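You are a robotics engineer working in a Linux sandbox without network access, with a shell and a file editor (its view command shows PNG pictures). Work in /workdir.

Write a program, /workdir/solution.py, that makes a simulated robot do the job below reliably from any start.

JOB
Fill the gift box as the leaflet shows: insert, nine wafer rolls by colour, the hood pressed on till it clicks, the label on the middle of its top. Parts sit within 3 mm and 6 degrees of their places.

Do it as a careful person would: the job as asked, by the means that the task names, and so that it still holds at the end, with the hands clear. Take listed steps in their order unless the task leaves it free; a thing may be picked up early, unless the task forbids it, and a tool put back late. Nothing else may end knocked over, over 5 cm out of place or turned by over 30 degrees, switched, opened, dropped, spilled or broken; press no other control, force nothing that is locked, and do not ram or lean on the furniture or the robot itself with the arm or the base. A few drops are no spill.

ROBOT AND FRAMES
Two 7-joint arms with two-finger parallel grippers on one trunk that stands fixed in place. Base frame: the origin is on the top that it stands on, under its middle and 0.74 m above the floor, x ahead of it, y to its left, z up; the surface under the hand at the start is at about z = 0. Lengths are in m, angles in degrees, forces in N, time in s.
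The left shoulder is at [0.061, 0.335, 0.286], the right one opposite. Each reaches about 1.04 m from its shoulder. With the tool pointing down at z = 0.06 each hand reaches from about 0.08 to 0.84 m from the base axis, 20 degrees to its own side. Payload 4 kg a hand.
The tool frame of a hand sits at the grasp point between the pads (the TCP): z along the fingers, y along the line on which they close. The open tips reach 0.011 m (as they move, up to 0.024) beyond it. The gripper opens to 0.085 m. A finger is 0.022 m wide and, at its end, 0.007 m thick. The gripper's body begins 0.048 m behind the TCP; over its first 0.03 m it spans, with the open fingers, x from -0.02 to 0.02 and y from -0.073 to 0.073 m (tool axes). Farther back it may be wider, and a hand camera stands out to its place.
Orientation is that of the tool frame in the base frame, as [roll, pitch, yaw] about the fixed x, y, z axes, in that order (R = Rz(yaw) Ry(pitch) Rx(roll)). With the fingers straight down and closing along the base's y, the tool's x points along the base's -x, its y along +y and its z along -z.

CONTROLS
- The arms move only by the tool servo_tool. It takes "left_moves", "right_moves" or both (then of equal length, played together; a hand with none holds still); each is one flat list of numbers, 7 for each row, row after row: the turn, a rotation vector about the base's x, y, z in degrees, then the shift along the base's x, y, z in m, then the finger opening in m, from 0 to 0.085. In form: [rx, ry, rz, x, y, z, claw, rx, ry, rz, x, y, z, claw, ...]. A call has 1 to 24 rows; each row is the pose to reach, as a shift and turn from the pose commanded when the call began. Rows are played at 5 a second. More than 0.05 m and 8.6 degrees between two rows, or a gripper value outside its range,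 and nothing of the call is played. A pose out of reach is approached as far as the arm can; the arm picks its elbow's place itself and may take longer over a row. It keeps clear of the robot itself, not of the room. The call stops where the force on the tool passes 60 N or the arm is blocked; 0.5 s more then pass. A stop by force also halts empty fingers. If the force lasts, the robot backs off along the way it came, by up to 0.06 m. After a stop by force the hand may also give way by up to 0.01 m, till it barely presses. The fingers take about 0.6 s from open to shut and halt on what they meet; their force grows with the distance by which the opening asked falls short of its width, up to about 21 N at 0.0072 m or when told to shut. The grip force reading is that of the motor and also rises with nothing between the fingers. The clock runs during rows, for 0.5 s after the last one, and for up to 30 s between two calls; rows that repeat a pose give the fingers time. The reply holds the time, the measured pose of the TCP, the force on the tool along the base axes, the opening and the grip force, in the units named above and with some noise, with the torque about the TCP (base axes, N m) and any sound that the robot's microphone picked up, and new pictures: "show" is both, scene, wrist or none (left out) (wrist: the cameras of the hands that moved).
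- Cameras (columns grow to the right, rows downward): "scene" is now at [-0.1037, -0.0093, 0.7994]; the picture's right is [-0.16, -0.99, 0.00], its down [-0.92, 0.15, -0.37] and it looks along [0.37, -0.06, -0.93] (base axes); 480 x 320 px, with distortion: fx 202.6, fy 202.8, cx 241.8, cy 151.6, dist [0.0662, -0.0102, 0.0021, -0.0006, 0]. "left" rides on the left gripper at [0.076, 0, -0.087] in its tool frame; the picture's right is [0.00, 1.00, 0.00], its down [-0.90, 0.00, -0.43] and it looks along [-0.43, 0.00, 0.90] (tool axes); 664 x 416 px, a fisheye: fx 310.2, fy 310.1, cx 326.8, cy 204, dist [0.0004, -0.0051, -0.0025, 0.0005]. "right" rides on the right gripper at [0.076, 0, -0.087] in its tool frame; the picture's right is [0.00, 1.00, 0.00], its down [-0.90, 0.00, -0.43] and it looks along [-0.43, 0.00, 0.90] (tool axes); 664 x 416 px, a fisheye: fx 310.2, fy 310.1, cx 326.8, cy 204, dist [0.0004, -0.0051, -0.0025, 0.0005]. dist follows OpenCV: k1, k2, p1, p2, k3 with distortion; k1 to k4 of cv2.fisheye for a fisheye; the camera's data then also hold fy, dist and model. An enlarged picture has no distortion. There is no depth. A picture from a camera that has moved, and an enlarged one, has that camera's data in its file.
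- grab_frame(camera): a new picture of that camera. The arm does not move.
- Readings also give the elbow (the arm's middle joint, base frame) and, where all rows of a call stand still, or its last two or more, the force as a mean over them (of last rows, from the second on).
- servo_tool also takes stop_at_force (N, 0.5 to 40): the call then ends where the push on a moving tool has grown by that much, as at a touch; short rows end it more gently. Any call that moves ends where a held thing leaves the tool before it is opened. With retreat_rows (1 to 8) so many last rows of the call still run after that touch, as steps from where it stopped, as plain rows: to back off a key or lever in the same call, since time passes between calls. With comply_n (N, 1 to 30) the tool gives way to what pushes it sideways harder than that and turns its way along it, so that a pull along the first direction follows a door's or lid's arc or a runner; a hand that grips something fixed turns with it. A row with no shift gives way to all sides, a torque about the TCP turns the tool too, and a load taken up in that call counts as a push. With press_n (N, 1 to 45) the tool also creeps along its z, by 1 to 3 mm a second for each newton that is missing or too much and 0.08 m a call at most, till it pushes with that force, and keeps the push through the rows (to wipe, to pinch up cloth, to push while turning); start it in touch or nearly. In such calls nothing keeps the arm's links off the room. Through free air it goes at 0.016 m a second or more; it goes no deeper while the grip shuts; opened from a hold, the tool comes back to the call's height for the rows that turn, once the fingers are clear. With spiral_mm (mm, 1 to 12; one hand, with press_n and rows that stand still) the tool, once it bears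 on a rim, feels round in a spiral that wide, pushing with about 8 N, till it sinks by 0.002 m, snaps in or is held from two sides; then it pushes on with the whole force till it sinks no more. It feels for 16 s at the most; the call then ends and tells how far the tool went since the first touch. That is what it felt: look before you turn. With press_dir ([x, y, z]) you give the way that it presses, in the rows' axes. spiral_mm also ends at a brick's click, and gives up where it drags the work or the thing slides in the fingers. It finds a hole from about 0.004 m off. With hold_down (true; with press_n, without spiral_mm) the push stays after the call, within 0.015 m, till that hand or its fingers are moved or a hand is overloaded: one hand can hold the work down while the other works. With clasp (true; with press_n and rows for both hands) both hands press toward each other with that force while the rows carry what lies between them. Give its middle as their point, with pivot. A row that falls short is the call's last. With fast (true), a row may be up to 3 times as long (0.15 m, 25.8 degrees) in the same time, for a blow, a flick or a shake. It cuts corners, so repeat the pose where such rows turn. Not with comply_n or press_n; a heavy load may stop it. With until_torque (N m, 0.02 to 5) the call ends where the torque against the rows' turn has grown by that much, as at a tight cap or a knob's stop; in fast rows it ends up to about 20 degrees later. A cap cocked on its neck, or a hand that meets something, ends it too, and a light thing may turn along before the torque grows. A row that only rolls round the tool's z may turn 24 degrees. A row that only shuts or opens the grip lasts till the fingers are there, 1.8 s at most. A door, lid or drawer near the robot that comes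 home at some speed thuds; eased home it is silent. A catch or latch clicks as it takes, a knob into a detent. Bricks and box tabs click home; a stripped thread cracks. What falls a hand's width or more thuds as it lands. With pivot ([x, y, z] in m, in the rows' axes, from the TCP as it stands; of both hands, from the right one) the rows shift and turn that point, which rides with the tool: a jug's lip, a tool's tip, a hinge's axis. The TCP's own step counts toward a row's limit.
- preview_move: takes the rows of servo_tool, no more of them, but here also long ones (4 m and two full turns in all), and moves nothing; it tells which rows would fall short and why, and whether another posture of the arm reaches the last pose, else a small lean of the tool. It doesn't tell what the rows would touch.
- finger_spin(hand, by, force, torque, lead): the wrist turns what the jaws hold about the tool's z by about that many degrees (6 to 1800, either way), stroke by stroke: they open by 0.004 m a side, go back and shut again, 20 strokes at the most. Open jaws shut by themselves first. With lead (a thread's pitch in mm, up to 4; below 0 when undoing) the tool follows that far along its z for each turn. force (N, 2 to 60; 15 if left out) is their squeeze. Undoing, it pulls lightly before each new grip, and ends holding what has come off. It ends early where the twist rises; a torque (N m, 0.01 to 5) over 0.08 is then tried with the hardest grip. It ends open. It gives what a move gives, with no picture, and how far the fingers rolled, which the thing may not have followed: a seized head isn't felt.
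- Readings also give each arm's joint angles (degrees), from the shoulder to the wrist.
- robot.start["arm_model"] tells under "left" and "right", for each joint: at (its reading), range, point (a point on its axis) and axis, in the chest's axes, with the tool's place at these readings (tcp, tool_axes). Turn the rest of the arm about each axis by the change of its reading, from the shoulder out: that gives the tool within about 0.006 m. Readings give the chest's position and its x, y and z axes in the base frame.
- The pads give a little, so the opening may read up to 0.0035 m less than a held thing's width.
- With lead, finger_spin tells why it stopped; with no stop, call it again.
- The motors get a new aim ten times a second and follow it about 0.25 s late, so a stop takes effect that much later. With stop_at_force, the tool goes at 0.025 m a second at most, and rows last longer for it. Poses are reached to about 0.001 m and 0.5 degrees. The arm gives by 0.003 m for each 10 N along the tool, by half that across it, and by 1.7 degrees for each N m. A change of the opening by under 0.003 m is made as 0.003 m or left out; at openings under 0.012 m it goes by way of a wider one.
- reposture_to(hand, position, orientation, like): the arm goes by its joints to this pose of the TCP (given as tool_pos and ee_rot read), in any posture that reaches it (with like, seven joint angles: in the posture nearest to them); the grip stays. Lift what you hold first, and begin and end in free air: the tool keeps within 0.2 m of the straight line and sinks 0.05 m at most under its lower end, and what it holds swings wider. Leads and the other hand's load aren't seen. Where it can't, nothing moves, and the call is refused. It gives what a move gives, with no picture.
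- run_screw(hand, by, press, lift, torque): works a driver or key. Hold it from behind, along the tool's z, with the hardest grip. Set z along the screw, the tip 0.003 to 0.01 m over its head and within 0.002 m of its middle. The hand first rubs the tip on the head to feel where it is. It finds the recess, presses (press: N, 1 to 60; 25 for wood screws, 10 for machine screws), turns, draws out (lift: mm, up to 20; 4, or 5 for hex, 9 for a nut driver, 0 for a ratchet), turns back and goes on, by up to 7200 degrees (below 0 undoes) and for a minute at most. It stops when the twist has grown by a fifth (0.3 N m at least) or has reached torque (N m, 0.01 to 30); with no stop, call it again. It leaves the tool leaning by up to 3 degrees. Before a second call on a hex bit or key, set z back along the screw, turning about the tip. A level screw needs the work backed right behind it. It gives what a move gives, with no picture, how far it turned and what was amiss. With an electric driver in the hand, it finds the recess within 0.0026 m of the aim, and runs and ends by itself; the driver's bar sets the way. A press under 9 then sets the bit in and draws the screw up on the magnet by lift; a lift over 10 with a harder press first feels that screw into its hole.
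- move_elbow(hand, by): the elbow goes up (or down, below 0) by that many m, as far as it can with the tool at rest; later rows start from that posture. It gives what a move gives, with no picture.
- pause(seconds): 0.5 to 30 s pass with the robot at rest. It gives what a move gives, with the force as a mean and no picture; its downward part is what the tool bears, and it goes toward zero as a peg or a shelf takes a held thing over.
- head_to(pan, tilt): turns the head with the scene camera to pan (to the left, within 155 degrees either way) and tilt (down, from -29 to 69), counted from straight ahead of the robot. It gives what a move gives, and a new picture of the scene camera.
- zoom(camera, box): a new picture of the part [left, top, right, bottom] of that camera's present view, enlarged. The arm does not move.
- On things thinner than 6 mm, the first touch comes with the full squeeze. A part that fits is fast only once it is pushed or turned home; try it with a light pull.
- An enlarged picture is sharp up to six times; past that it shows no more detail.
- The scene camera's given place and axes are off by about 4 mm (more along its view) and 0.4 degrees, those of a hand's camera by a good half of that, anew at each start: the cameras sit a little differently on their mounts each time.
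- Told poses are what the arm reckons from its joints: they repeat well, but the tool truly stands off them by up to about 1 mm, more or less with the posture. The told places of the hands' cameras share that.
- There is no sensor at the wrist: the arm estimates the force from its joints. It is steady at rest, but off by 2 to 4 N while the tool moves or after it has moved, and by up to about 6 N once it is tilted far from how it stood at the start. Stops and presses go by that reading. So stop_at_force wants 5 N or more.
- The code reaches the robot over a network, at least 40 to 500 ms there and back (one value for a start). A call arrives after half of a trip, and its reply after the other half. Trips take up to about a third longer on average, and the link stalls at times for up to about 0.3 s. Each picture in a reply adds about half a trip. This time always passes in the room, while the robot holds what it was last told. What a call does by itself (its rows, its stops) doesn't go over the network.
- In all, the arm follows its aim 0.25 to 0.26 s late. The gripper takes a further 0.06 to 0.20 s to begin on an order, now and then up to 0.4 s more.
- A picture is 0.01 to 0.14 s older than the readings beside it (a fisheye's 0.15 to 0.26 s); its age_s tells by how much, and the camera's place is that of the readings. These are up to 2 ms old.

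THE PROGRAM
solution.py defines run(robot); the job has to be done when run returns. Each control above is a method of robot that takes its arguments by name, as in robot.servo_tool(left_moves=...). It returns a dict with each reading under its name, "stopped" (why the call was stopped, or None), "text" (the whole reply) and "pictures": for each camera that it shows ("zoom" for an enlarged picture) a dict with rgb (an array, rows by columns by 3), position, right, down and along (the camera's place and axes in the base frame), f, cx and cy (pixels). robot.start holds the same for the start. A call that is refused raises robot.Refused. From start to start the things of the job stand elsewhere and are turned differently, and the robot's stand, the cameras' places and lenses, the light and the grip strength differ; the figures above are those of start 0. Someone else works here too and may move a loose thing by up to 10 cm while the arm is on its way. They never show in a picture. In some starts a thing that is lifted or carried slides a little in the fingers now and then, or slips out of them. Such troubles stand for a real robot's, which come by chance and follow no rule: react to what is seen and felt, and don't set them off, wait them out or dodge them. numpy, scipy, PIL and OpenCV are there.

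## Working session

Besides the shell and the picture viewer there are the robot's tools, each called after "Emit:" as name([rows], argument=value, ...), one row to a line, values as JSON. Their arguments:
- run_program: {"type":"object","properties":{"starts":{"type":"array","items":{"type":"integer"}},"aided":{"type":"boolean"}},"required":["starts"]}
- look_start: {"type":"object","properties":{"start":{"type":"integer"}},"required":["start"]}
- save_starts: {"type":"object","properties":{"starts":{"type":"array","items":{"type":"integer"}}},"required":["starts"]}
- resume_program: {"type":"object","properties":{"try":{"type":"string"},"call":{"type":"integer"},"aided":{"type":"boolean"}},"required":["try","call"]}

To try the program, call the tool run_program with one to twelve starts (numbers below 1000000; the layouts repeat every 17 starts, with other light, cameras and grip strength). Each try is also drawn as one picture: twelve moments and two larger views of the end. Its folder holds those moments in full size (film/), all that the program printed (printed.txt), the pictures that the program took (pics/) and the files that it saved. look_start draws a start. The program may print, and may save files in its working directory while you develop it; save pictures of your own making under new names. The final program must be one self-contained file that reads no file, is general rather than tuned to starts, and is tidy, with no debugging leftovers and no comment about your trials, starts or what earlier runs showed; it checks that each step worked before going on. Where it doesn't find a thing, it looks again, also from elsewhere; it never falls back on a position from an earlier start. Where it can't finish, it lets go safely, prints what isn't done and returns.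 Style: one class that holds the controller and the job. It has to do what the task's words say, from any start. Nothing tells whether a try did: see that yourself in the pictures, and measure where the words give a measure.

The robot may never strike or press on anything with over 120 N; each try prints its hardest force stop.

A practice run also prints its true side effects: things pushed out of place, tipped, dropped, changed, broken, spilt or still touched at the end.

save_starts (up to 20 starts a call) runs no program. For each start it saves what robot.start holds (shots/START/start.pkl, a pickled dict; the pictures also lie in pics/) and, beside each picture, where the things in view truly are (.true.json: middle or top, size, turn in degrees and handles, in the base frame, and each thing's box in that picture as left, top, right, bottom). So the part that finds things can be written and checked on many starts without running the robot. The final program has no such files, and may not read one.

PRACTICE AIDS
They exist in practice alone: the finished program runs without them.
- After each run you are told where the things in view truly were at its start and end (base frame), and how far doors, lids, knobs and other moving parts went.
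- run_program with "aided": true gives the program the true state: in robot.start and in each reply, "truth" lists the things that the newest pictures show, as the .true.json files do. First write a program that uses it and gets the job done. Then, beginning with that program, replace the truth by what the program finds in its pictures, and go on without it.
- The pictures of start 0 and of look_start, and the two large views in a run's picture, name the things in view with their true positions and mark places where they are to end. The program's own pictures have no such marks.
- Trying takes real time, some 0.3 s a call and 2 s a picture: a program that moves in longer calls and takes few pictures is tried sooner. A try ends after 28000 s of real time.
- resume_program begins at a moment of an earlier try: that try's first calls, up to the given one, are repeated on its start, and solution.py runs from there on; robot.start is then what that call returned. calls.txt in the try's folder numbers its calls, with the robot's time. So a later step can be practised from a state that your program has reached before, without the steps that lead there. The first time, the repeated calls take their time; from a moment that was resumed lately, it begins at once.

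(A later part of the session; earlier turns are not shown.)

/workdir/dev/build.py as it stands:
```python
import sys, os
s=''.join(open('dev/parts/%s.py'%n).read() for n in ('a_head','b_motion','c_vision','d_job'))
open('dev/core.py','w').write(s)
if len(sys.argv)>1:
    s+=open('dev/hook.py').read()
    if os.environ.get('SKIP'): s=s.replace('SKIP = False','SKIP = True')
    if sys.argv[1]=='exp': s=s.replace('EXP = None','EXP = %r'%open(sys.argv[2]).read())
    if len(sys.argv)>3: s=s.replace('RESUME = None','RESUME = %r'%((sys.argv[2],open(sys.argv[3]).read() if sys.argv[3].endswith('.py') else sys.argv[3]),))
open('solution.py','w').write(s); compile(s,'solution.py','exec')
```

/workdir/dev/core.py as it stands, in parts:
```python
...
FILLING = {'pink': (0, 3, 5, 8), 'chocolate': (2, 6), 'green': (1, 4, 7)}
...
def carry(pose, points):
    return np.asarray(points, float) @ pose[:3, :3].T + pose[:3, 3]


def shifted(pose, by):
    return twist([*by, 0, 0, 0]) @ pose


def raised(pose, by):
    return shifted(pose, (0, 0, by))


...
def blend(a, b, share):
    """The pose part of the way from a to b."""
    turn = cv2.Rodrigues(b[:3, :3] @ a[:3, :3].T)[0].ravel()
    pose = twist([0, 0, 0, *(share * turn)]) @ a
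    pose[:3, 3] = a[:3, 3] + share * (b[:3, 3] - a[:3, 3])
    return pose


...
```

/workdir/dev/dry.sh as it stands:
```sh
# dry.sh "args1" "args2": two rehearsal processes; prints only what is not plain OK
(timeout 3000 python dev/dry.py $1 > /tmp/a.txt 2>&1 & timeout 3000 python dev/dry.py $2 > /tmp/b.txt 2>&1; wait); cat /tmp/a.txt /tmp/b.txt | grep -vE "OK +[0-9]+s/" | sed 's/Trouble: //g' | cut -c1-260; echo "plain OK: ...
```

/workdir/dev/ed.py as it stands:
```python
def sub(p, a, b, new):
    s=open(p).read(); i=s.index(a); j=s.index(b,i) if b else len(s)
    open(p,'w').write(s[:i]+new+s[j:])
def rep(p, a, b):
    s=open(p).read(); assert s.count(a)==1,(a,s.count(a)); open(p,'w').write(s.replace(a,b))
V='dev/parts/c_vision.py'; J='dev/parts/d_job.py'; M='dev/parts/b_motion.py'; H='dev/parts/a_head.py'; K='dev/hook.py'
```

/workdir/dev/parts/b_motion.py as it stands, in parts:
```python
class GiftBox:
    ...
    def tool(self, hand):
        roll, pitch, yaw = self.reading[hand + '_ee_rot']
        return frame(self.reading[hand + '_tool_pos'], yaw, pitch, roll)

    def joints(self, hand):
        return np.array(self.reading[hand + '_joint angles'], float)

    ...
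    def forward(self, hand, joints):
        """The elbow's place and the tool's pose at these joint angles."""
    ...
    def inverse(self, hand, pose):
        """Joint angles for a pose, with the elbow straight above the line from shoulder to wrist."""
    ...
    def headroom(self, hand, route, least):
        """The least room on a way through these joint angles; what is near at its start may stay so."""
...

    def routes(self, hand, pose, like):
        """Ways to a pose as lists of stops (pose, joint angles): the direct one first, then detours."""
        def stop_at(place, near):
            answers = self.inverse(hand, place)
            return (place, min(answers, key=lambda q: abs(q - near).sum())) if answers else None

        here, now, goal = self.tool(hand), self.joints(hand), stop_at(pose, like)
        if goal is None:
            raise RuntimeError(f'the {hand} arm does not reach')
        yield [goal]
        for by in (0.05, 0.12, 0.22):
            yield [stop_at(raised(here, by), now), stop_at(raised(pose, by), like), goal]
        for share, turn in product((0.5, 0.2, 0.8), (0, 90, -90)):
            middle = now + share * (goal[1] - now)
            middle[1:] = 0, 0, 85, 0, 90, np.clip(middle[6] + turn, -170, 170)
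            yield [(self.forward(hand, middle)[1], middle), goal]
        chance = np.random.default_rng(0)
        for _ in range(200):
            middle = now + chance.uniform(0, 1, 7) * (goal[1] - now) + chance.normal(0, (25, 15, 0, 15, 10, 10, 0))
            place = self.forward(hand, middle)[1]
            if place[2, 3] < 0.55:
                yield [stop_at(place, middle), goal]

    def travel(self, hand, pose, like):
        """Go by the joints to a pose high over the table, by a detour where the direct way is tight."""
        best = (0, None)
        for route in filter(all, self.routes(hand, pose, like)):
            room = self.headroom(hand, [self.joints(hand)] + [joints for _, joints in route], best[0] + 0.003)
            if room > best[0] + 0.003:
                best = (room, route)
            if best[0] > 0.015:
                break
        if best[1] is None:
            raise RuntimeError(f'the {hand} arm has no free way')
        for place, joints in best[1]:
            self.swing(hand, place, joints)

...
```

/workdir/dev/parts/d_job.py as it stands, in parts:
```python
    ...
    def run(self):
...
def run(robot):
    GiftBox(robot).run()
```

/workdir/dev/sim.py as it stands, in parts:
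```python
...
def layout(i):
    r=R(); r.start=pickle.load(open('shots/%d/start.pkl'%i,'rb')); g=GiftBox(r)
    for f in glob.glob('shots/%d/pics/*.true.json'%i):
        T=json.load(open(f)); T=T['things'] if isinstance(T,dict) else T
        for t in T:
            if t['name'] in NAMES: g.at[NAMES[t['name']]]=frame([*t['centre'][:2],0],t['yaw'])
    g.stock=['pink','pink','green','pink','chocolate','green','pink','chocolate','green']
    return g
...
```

```bash
cd /workdir && for f in $(grep -l "left the tool" runs/0[345]*/log.txt); do grep -H "left the tool" $f | grep -v "g 1[2-5]\.[0-9] " | cut -c1-150 | sed 's/runs.//; s/.log.txt//' ; done; echo; grep -h "^! " runs/04[28]*/log.txt runs/05*/log.txt | grep -v "^! place_\|^! press_" | sort | uniq -c | sort -rn; grep -c "thud" runs/0[345]*/log.txt | grep -v ":0"
```

```text
032_start10:  #84 199s ser r [338.6, 233.6, 179.0] [180.0, -0.1, 98.1] F [-1.0, 2.0, -0.1] g 56.0 0.1  STOP stopped in row 5 (right hand)
032_start10:! aim_part: the right hand did not get through: stopped in row 5 (right hand): the held thing left the tool; the commanded po
032_start10:! place_hood: the right hand did not get through: stopped in row 5 (right hand): the held thing left the tool; the commanded 
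034_start2:  #130 299s ser r [266.0, -165.8, 100.6] [-179.9, 8.2, 44.6] F [0.9, 0.2, 0.6] g 11.2 1.2  STOP stopped in row 12 (right hand)
034_start2:  #200 453s ser r [265.9, -218.3, 99.2] [-179.9, 8.2, 44.9] F [-0.9, 0.7, 0.9] g 11.6 2.8  STOP stopped in row 12 (right hand)
034_start2:  #305 675s ser r [317.1, -270.0, 100.7] [180.0, 7.9, 45.0] F [-0.2, -0.5, 1.3] g 10.1 18.9  STOP stopped in row 9 (right hand
037_start2:  #247 501s ser r [316.4, -218.1, 100.6] [179.9, 8.0, 44.7] F [0.5, 1.3, 1.2] g 17.3 0.0  STOP stopped in row 5 (right hand): 
039_start10:  #155 314s ser r [264.9, -219.0, 100.6] [-180.0, -0.3, -120.0] F [-1.3, 0.8, 0.0] g 16.0 0.0  STOP stopped in row 5 (right h
042_start32:  #49 114s ser r [205.6, 351.0, 138.4] [-179.8, -0.1, 64.4] F [0.4, -1.4, -0.5] g 44.0 0.1  STOP stopped in row 4 (right hand
042_start32:! aim_part: the right hand did not get through: stopped in row 4 (right hand): the held thing left the tool; the commanded po
042_start32:! place_insert: the right hand did not get through: stopped in row 4 (right hand): the held thing left the tool; the commande
048_start1008:  #50 122s rep r [195.3, 232.1, 215.6] [-179.9, -15.1, 85.5] F [-1.2, 1.3, -0.3] g 44.4 0.1 [73, 30, -2, 84, -1, 50, 11] ST
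048_start1008:! aim_part: the right arm was stopped: stopped (right hand): the held thing left the tool; the commanded pose is now the me
048_start1008:! place_insert: the right arm was stopped: stopped (right hand): the held thing left the tool; the commanded pose is now th
048_start1032:  #51 128s rep r [261.0, 144.0, 225.9] [-179.9, 7.5, -9.9] F [-0.9, 0.8, 0.0] g 43.7 0.1 [61, 33, -1, 76, -6, 72, -70] STOP
048_start1032:! aim_part: the right arm was stopped: stopped (right hand): the held thing left the tool; the commanded pose is now the me
048_start1032:! place_insert: the right arm was stopped: stopped (right hand): the held thing left the tool; the commanded pose is now th
050_start41:  #230 442s ser r [266.8, -260.3, 100.8] [180.0, 8.1, -0.1] F [-0.5, 1.5, -0.9] g 16.3 0.1  STOP stopped in row 5 (right hand
051_start52:  #140 253s ser r [267.7, -371.2, 100.3] [179.8, 8.1, -0.3] F [-1.2, -1.3, -0.6] g 16.8 0.0  STOP stopped in row 5 (right han
051_start52:  #166 294s ser r [314.5, -318.9, 99.8] [-180.0, 0.0, 90.2] F [-1.6, -0.9, -1.3] g 16.8 0.0  STOP stopped in row 5 (right han
051_start52:  #258 438s ser r [364.6, -371.1, 100.1] [-179.7, -0.2, -90.1] F [-1.2, -1.3, 1.0] g 17.5 0.2  STOP stopped in row 5 (right h

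      6 ! aim_label: the insert is not where it was
      5 ! survey: not found: block
      2 ! sink_roll: the roll is not in the hand as it should be
      2 ! fetch_part: the hood is not where it was
      2 ! aim_part: the right arm was stopped: stopped (right hand): the held thing left the tool; the commanded pose is now the measured one
      1 ! put_down: the left hand did not get through: out of reach
      1 ! put_down: the left arm has no free way
      1 ! let_go: the left hand did not get through: out of reach
      1 ! let_go: the left arm has no free way
      1 ! fetch_roll: the green roll does not come out of the rack
      1 ! fetch_part: the insert is not where it was
      1 ! fetch_part: the fingers met something on the way to the insert
      1 ! fetch_part: no hand can take the insert
      1 ! fetch_label: the label does not come off
      1 ! aim_part: the right hand did not get through: stopped in row 4 (right hand): the held thing left the tool; the commanded pose is now the measured one
      1 ! aim_part: the left arm has no free way
      1 ! aim_part: the hood is not in the hand as it should be
runs/048_start1008/log.txt:2
runs/048_start1032/log.txt:2
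runs/050_start37/log.txt:2
```

```bash
cd /workdir && for r in 048_start1008 048_start1032 042_start32 032_start10; do echo == $r; grep -B7 -A8 -m1 "left the tool" runs/$r/log.txt | grep -v "err \|^!\|^>" | cut -c1-200; done; grep -B3 -A3 thud runs/050_start37/log.txt | cut -c1-170 | head -12; for r in 050_start1008 050_start1032; do grep -c "^!" runs/$r/log.txt; done
```

```text
== 048_start1008
  #47 117s ser r [177.4, 235.5, 62.0] [-179.6, -15.2, 74.8] F [-0.2, 0.1, 0.1] g 46.8 7.6   
  #48 119s ser r [177.5, 235.3, 167.6] [-179.6, -15.2, 74.8] F [-0.9, 1.0, 0.2] g 46.8 7.3   
  #49 120s rep r [177.8, 235.5, 218.1] [-179.6, -15.2, 74.8] F [-0.7, 1.4, -0.9] g 46.8 8.0 [76, 30, -2, 84, 2, 49, -5]  
  HEARD reposture_to ['heard'] ['heard: thud']
  #50 122s rep r [195.3, 232.1, 215.6] [-179.9, -15.1, 85.5] F [-1.2, 1.3, -0.3] g 44.4 0.1 [73, 30, -2, 84, -1, 50, 11] STOP stopped (right hand): the held thing left the tool; the commanded pose is 
  T trouble  base [265, 66, 10] yaw -173.0 tilt 0 z [0, 20] | nsert [197, 291, 15] yaw -97.0 tilt 0 z [0, 30] |  roll [215, -68, 48] yaw -90.0 tilt 0 z [5, 90] |  roll [215, -120, 48] yaw -90.0 tilt 0
  #52 125s ser r [194.2, 231.4, 215.2] [-179.9, -15.1, 85.5] F [-1.6, 1.1, -0.4] g 56.4 0.1   
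  #53 129s rep r [320.1, -340.0, 349.9] [-180.0, 0.0, 0.0] F [-0.4, 2.2, 1.1] g 56.4 0.0 [0, -7, 2, 105, 0, 82, 2]  
  #54 130s ser r [320.2, -339.9, 349.9] [180.0, 0.1, 0.0] F [-0.4, 2.2, 1.1] g 56.4 0.0   
== 048_start1032
  #48 118s ser r [181.6, 243.4, 61.8] [-179.9, 8.0, -87.0] F [-1.2, 0.0, 2.5] g 46.7 8.8   
  #49 120s ser r [181.6, 243.1, 166.6] [-179.9, 8.0, -87.0] F [-2.2, 1.2, -1.1] g 46.7 8.8   
  #50 122s rep r [169.6, -7.8, 426.1] [-179.2, 5.0, -98.8] F [-2.0, 1.0, 1.0] g 46.7 8.8 [76, 0, 5, 85, 0, 90, -169]  
  HEARD reposture_to ['heard'] ['heard: thud']
  #51 128s rep r [261.0, 144.0, 225.9] [-179.9, 7.5, -9.9] F [-0.9, 0.8, 0.0] g 43.7 0.1 [61, 33, -1, 76, -6, 72, -70] STOP stopped (right hand): the held thing left the tool; the commanded pose is no
  T trouble  base [241, 54, 10] yaw 10.0 tilt 0 z [0, 20] | nsert [203, 153, 15] yaw -9.0 tilt 0 z [0, 30] |  roll [215, -68, 48] yaw -90.0 tilt 0 z [5, 90] |  roll [215, -120, 48] yaw -90.0 tilt 0 z 
  #53 130s ser r [260.8, 143.8, 226.9] [-179.8, 7.5, -9.9] F [-1.5, 0.5, -0.4] g 56.6 0.0   
  #54 135s rep r [319.5, -340.5, 350.3] [180.0, 0.0, -0.2] F [-0.2, 1.6, -0.5] g 56.6 0.1 [-1, -7, 1, 105, 0, 82, 2]  
  #55 136s ser r [319.8, -340.3, 350.2] [179.9, 0.0, 0.3] F [0.5, 0.6, -0.5] g 56.6 0.2   
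== 042_start32
  #46 110s ser r [205.8, 350.8, 39.8] [-179.8, 0.1, 64.5] F [-0.3, -0.9, -1.6] g 61.2 0.0 {'stop_at_force': 10}  
  #47 112s ser r [205.8, 350.9, 40.1] [-179.8, 0.1, 64.5] F [-0.5, -0.8, -1.2] g 46.7 5.5   
  #48 113s ser r [205.7, 351.5, 60.6] [-179.8, 0.0, 64.5] F [1.5, -2.4, -2.2] g 46.7 5.1   
  #49 114s ser r [205.6, 351.0, 138.4] [-179.8, -0.1, 64.4] F [0.4, -1.4, -0.5] g 44.0 0.1  STOP stopped in row 4 (right hand): the held thing left the tool; the commanded pose is now the measured one
  T trouble  base [237, 52, 10] yaw 152.0 tilt 0 z [0, 20] | nsert [192, 324, 15] yaw 69.0 tilt 0 z [0, 30] |  roll [215, -118, 48] yaw -90.0 tilt 0 z [5, 90] |  roll [215, -170, 48] yaw -90.0 tilt 0 
  #51 116s ser r [205.5, 351.2, 138.6] [-179.8, -0.2, 64.5] F [1.3, -1.6, 0.0] g 56.0 0.1   
  #52 117s ser r [205.6, 351.0, 145.6] [-179.8, -0.2, 64.5] F [-0.7, -1.8, -2.5] g 56.0 0.1   
== 032_start10
  #81 194s ser r [338.5, 233.9, 76.6] [-179.8, 0.2, 98.1] F [-2.5, -0.7, -0.1] g 73.9 0.1 {'stop_at_force': 10}  
  #82 196s ser r [338.5, 234.1, 77.1] [-179.9, 0.1, 98.1] F [-2.4, 0.8, -1.0] g 59.9 20.7   
  #83 197s ser r [338.3, 233.8, 97.5] [-179.9, 0.1, 98.1] F [-3.2, 1.2, -1.4] g 59.9 20.3   
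  #84 199s ser r [338.6, 233.6, 179.0] [180.0, -0.1, 98.1] F [-1.0, 2.0, -0.1] g 56.0 0.1  STOP stopped in row 5 (right hand): the held thing left the tool; the commanded pose is now the measured one 
  #85 201s ser r [338.6, 233.8, 179.2] [180.0, -0.1, 98.1] F [-0.8, 2.1, -0.1] g 67.2 0.1   
  #86 204s rep r [353.4, -158.1, 425.8] [178.5, -4.7, 48.5] F [-1.8, 1.3, -1.1] g 67.2 0.2 [36, 0, 6, 85, 0, 90, 18]  
  #87 207s rep r [319.7, -340.0, 399.8] [-179.9, 0.0, -0.1] F [-3.1, 2.4, -1.8] g 67.2 0.1 [0, -7, 1, 96, 0, 91, 2]  
! press_label: the label is not on the hood
  T trouble  base [215, -74, 136] yaw -92.0 tilt 10 z [112, 160] | nsert [217, -76, 144] yaw 88.0 tilt 10 z [117, 172] |  roll [231, -144, 162] yaw 180.0 tilt 12 z [118, 
> let_go #498 []
  HEARD servo_tool ['heard'] ['heard: thud']
  #499 946s ser r [227.0, -75.8, 250.6] [-180.0, -0.4, -1.0] F [-0.1, -1.0, -0.9] g 12.1 0.1   ['heard: thud']
> survey #499 []
  #500 950s rep r [319.7, -340.4, 350.4] [-179.8, -0.2, 0.0] F [-1.5, 1.3, 0.1] g 12.1 0.1 [0, -7, 3, 105, 0, 81, 2]  
  #501 952s ser r [319.7, -339.9, 350.0] [179.7, 0.3, 0.1] F [-1.3, 1.3, 0.4] g 12.1 0.1   
0
2
```

```bash
cd /workdir && cat > /tmp/e5.py <<'EOF'
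exec(open('dev/ed.py').read())
sub(M, "    def routes(self", "    def travel(self", '''    def routes(self, hand, pose, like):
        """Ways to a pose as lists of stops (pose, joint angles): the direct one first, then ever higher detours."""
        def stop_at(place, near):
            answers = self.inverse(hand, place)
            return (place, min(answers, key=lambda q: abs(q - near).sum())) if answers else None

        def by_way_of(middle):
            return [stop_at(self.forward(hand, middle)[1], middle), goal]

        here, now, goal = self.tool(hand), self.joints(hand), stop_at(pose, like)
        if goal is None:
            raise RuntimeError(f'the {hand} arm does not reach')
        yield [goal]
        for share, turned in product((0.5, 0.25, 0.75, 1, 0), (0, 1, 0.5)) if self.held[hand] else ():
            place = blend(here, pose, share)[:3, 3]
            middle = now + (goal[1] - now) * (*[share] * 6, turned)
            yield [stop_at(shifted(self.forward(hand, middle)[1], place - self.forward(hand, middle)[1][:3, 3]), middle), goal]
        for by in (0.05, 0.12, 0.22):
            yield [stop_at(raised(here, by), now), stop_at(raised(pose, by), like), goal]
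        for share, turn in product((0.5, 0.2, 0.8), (0, 90, -90)):
            middle = now + share * (goal[1] - now)
            middle[1:] = 0, 0, 85, 0, 90, np.clip(middle[6] + turn, -170, 170)
            yield by_way_of(middle)
        chance = np.random.default_rng(0)
        for _ in range(200):
            middle = now + chance.uniform(0, 1, 7) * (goal[1] - now) + chance.normal(0, (25, 15, 0, 15, 10, 10, 0))
            if self.forward(hand, middle)[1][2, 3] < 0.55:
                yield by_way_of(middle)

''')
EOF
cp dev/parts/b_motion.py /tmp/b_old.py
cat > dev/dry2.py <<'EOF'
"""loaded travel heights in the rehearsal"""
import sys; A=sys.argv[1:]; sys.argv=sys.argv[:1]; __name__='x'
exec(open('dev/dry.py').read())
class D2(Dry):
    def swing(s,hand,pose,joints,splits=2):
        if s.held[hand] and s.held[hand].name in ('insert','hood'):
            zs=[carry(s.forward(hand,q)[1],s.held[hand].inside[:3,3]) for q in np.linspace(s.joints(hand),joints,12)]
            s.tr.setdefault(s.held[hand].name,[]).append('%d/%ds'%(max(z[2] for z in zs)*1000,abs(s.joints(hand)-joints).max()/20+1))
        return super().swing(hand,pose,joints,splits)
    def place_rolls(s,c): s.filled|=set(FILLING[c]); s.stock=[None]*9
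    def place_label(s): pass
    press_label=check_label=press_hood=place_label
import io, contextlib
for a in A:
    g0=layout(int(a)); g=D2(g0.robot); g.world=g0.at; g.t=0; g.notes=set(); g.hits={}; g.true={}; g.tr={}
    out=io.StringIO()
    with contextlib.redirect_stdout(out): g.run()
    print(a,' | '.join(k[0]+' '+' '.join(v) for k,v in g.tr.items()),g.notes or '',g.hits or '',out.getvalue().splitlines()[:-1] or '')
EOF
python dev/dry2.py $(seq 0 16) > /tmp/old.txt; python /tmp/e5.py; python dev/build.py; python dev/dry2.py $(seq 0 16) > /tmp/new.txt; paste /tmp/old.txt /tmp/new.txt | column -t -s$'\t' | cut -c1-170
```

```text
bash: column: command not found
```

```bash
cd /workdir && paste /tmp/old.txt /tmp/new.txt | cut -c1-170
```

```text
0 i 130/4s | h 129/7s   	0 i 130/4s | h 129/7s   
1 i 128/2s | h 134/6s   	1 i 128/2s | h 134/6s   
2 h 125/1s 126/4s | i 128/7s   	2 h 125/1s 126/4s | i 128/7s   
3 i 175/1s 175/8s 174/1s | h 130/2s   	3 i 125/4s 125/4s | h 130/2s   
4 i 125/12s | h 126/14s   	4 i 125/12s | h 126/14s   
5 i 175/1s 175/7s 175/1s | h 125/14s   	5 i 125/4s 125/4s | h 125/14s   
6 i 124/10s | h 129/7s   	6 i 124/10s | h 129/7s   
7 i 383/5s 383/5s | h 133/3s   	7 i 383/5s 383/5s | h 133/3s   
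8 i 125/15s | h 125/11s   	8 i 125/15s | h 125/11s   
9 i 126/5s | h 126/5s   	9 i 126/5s | h 126/5s   
10 i 385/3s 385/11s | h 125/13s   	10 i 125/1s 125/13s | h 125/13s   
11 i 125/6s | h 128/6s   	11 i 125/6s | h 128/6s   
12 i 382/3s 382/6s | h 126/14s   	12 i 124/1s 124/6s | h 126/14s   
13 h 125/1s 128/11s | i 175/1s 184/6s 174/1s   	13 h 125/1s 128/11s | i 125/4s 125/3s   
14 i 124/5s | h 125/5s   	14 i 124/5s | h 125/5s   
15 i 130/5s | h 124/5s   	15 i 130/5s | h 124/5s   
16 i 126/12s | h 126/7s   	16 i 126/12s | h 126/7s   
```

```bash
cd /workdir && cat > /tmp/e6.py <<'EOF'
exec(open('dev/ed.py').read())
sub(M, "    def routes(self", "    def travel(self", '''    def routes(self, hand, pose, like):
        """Ways to a pose as lists of stops (pose, joint angles): the direct one first, then detours.

        With a load, which may slip, detours that stay low come first.
        """
        def stop_at(place, near):
            answers = self.inverse(hand, place)
            return (place, min(answers, key=lambda q: abs(q - near).sum())) if answers else None

        here, now, goal = self.tool(hand), self.joints(hand), stop_at(pose, like)
        if goal is None:
            raise RuntimeError(f'the {hand} arm does not reach')
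        yield [goal]
        way, chance = goal[1] - now, np.random.default_rng(0)
        middles = [now + way * (*[share] * 6, turned) for share, turned in product((0.5, 0.25, 0.75, 1, 0), (0, 1, 0.5))]
        middles += [np.array([now[0] + share * way[0], 0, 0, 85, 0, 90, np.clip(now[6] + share * way[6] + turn, -170, 170)])
                    for share, turn in product((0.5, 0.2, 0.8), (0, 90, -90))]
        middles += list(now + chance.uniform(0, 1, (200, 7)) * way + chance.normal(0, (25, 15, 0, 15, 10, 10, 0), (200, 7)))
        detours = [(self.forward(hand, middle)[1], middle) for middle in middles]
        for place, middle in detours[:60] if self.held[hand] else ():
            yield [stop_at(raised(place, max(here[2, 3], pose[2, 3]) + 0.005 - place[2, 3]), middle), goal]
        for by in (0.05, 0.12, 0.22):
            yield [stop_at(raised(here, by), now), stop_at(raised(pose, by), like), goal]
        yield from ([stop_at(place, middle), goal] for place, middle in detours if place[2, 3] < 0.55)

''')
EOF
python /tmp/e6.py; python dev/build.py; python dev/dry2.py $(seq 0 16) | cut -c1-170;  time bash dev/dry.sh "0 1 2 3 4 5 6 7" "8 9 10 11 12 13 14 15 16"
```

```text
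0 i 130/4s | h 129/7s   
1 i 128/2s | h 134/6s   
2 h 125/1s 126/4s | i 128/7s   
3 i 130/1s 130/8s | h 130/2s   
4 i 125/12s | h 126/14s   
5 i 125/4s 125/4s | h 125/14s   
6 i 124/10s | h 129/7s   
7 i 383/5s 383/5s | h 133/3s   
8 i 125/15s | h 125/11s   
9 i 126/5s | h 126/5s   
10 i 129/1s 129/13s | h 125/13s   
11 i 125/6s | h 128/6s   
12 i 126/1s 126/6s | h 126/14s   
13 h 125/1s 128/11s | i 133/5s 133/2s   
14 i 124/5s | h 125/5s   
15 i 130/5s | h 124/5s   
16 i 126/12s | h 126/7s   
plain OK: 17 of 17
real	3m0.671s
user	5m29.537s
sys	0m0.119s
```

```bash
cd /workdir && cat > /tmp/t5.py <<'EOF'
import sys; sys.argv=sys.argv[:1]
src=open('dev/dry2.py').read(); exec(src[:src.index('import io, contextlib')])
class D3(D2):
    def travel(s,hand,pose,like):
        if s.held[hand] and s.held[hand].name=='insert':
            print(hand,s.joints(hand).round(),like.round(),s.tool(hand)[:3,3],pose[:3,3]); out=[]
            for k,route in enumerate(s.routes(hand,pose,like)):
                if all(route): out.append((k,round(s.headroom(hand,[s.joints(hand)]+[j for _,j in route],-1)*1000)))
                if k>85: break
            print(out); print(s.at['insert'][:3,3] if 'insert' in s.at else '', s.held[hand].home[:3,3],s.at['hood'][:3,3])
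        return super().travel(hand,pose,like)
g0=layout(7); g=D3(g0.robot); g.world=g0.at; g.t=0; g.notes=set(); g.hits={}; g.true={}; g.tr={}; g.run()
EOF
python /tmp/t5.py
```

```text
right [  78.   32.    0.   96.   -4.   31. -171.] [54. 35.  0. 89.  5. 77. 12.] [0.17  0.246 0.167] [ 0.311 -0.033  0.167]
[(0, -16), (1, 0), (2, 0), (3, 8), (4, -5), (5, -2), (6, -2), (7, -2), (8, -5), (9, -2), (10, -18), (11, -14), (12, -15), (13, -14), (14, -18), (15, -15), (16, 9), (17, 4), (18, 5), (19, 7), (20, 7), (21, 5), (22, 6), (23, 1), (24, 8), (25, -70), (26, -7), (27, -79), (28, -21), (29, 5), (30, -29), (31, -47), (32, 4), (33, -11), (34, -21), (35, -48), (36, -33), (37, -16), (38, -70), (39, -12), (40, -5), (41, -27), (42, -50), (43, -57), (44, -49), (45, -24), (46, -68), (47, -28), (48, -9), (49, -2), (50, -47), (51, -27), (52, -31), (53, -21), (54, 7), (55, -65), (56, 2), (57, -63), (58, 0), (59, -81), (60, -31), (64, -19), (65, -19), (66, -16), (67, -17), (68, -21), (69, -17), (70, -21), (71, -17), (72, -17), (73, -21), (74, -16), (75, -19), (76, -16), (77, -21), (78, -19), (79, 31), (80, 20), (81, 35), (82, 29), (83, 13), (84, 34), (85, 34), (86, 24)]
 [0.171 0.254 0.   ] [0.285 0.233 0.   ]
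The gift box is filled, shut and labelled.
```

```bash
cd /workdir; python dev/build.py dev
```

```text
(no output)
```

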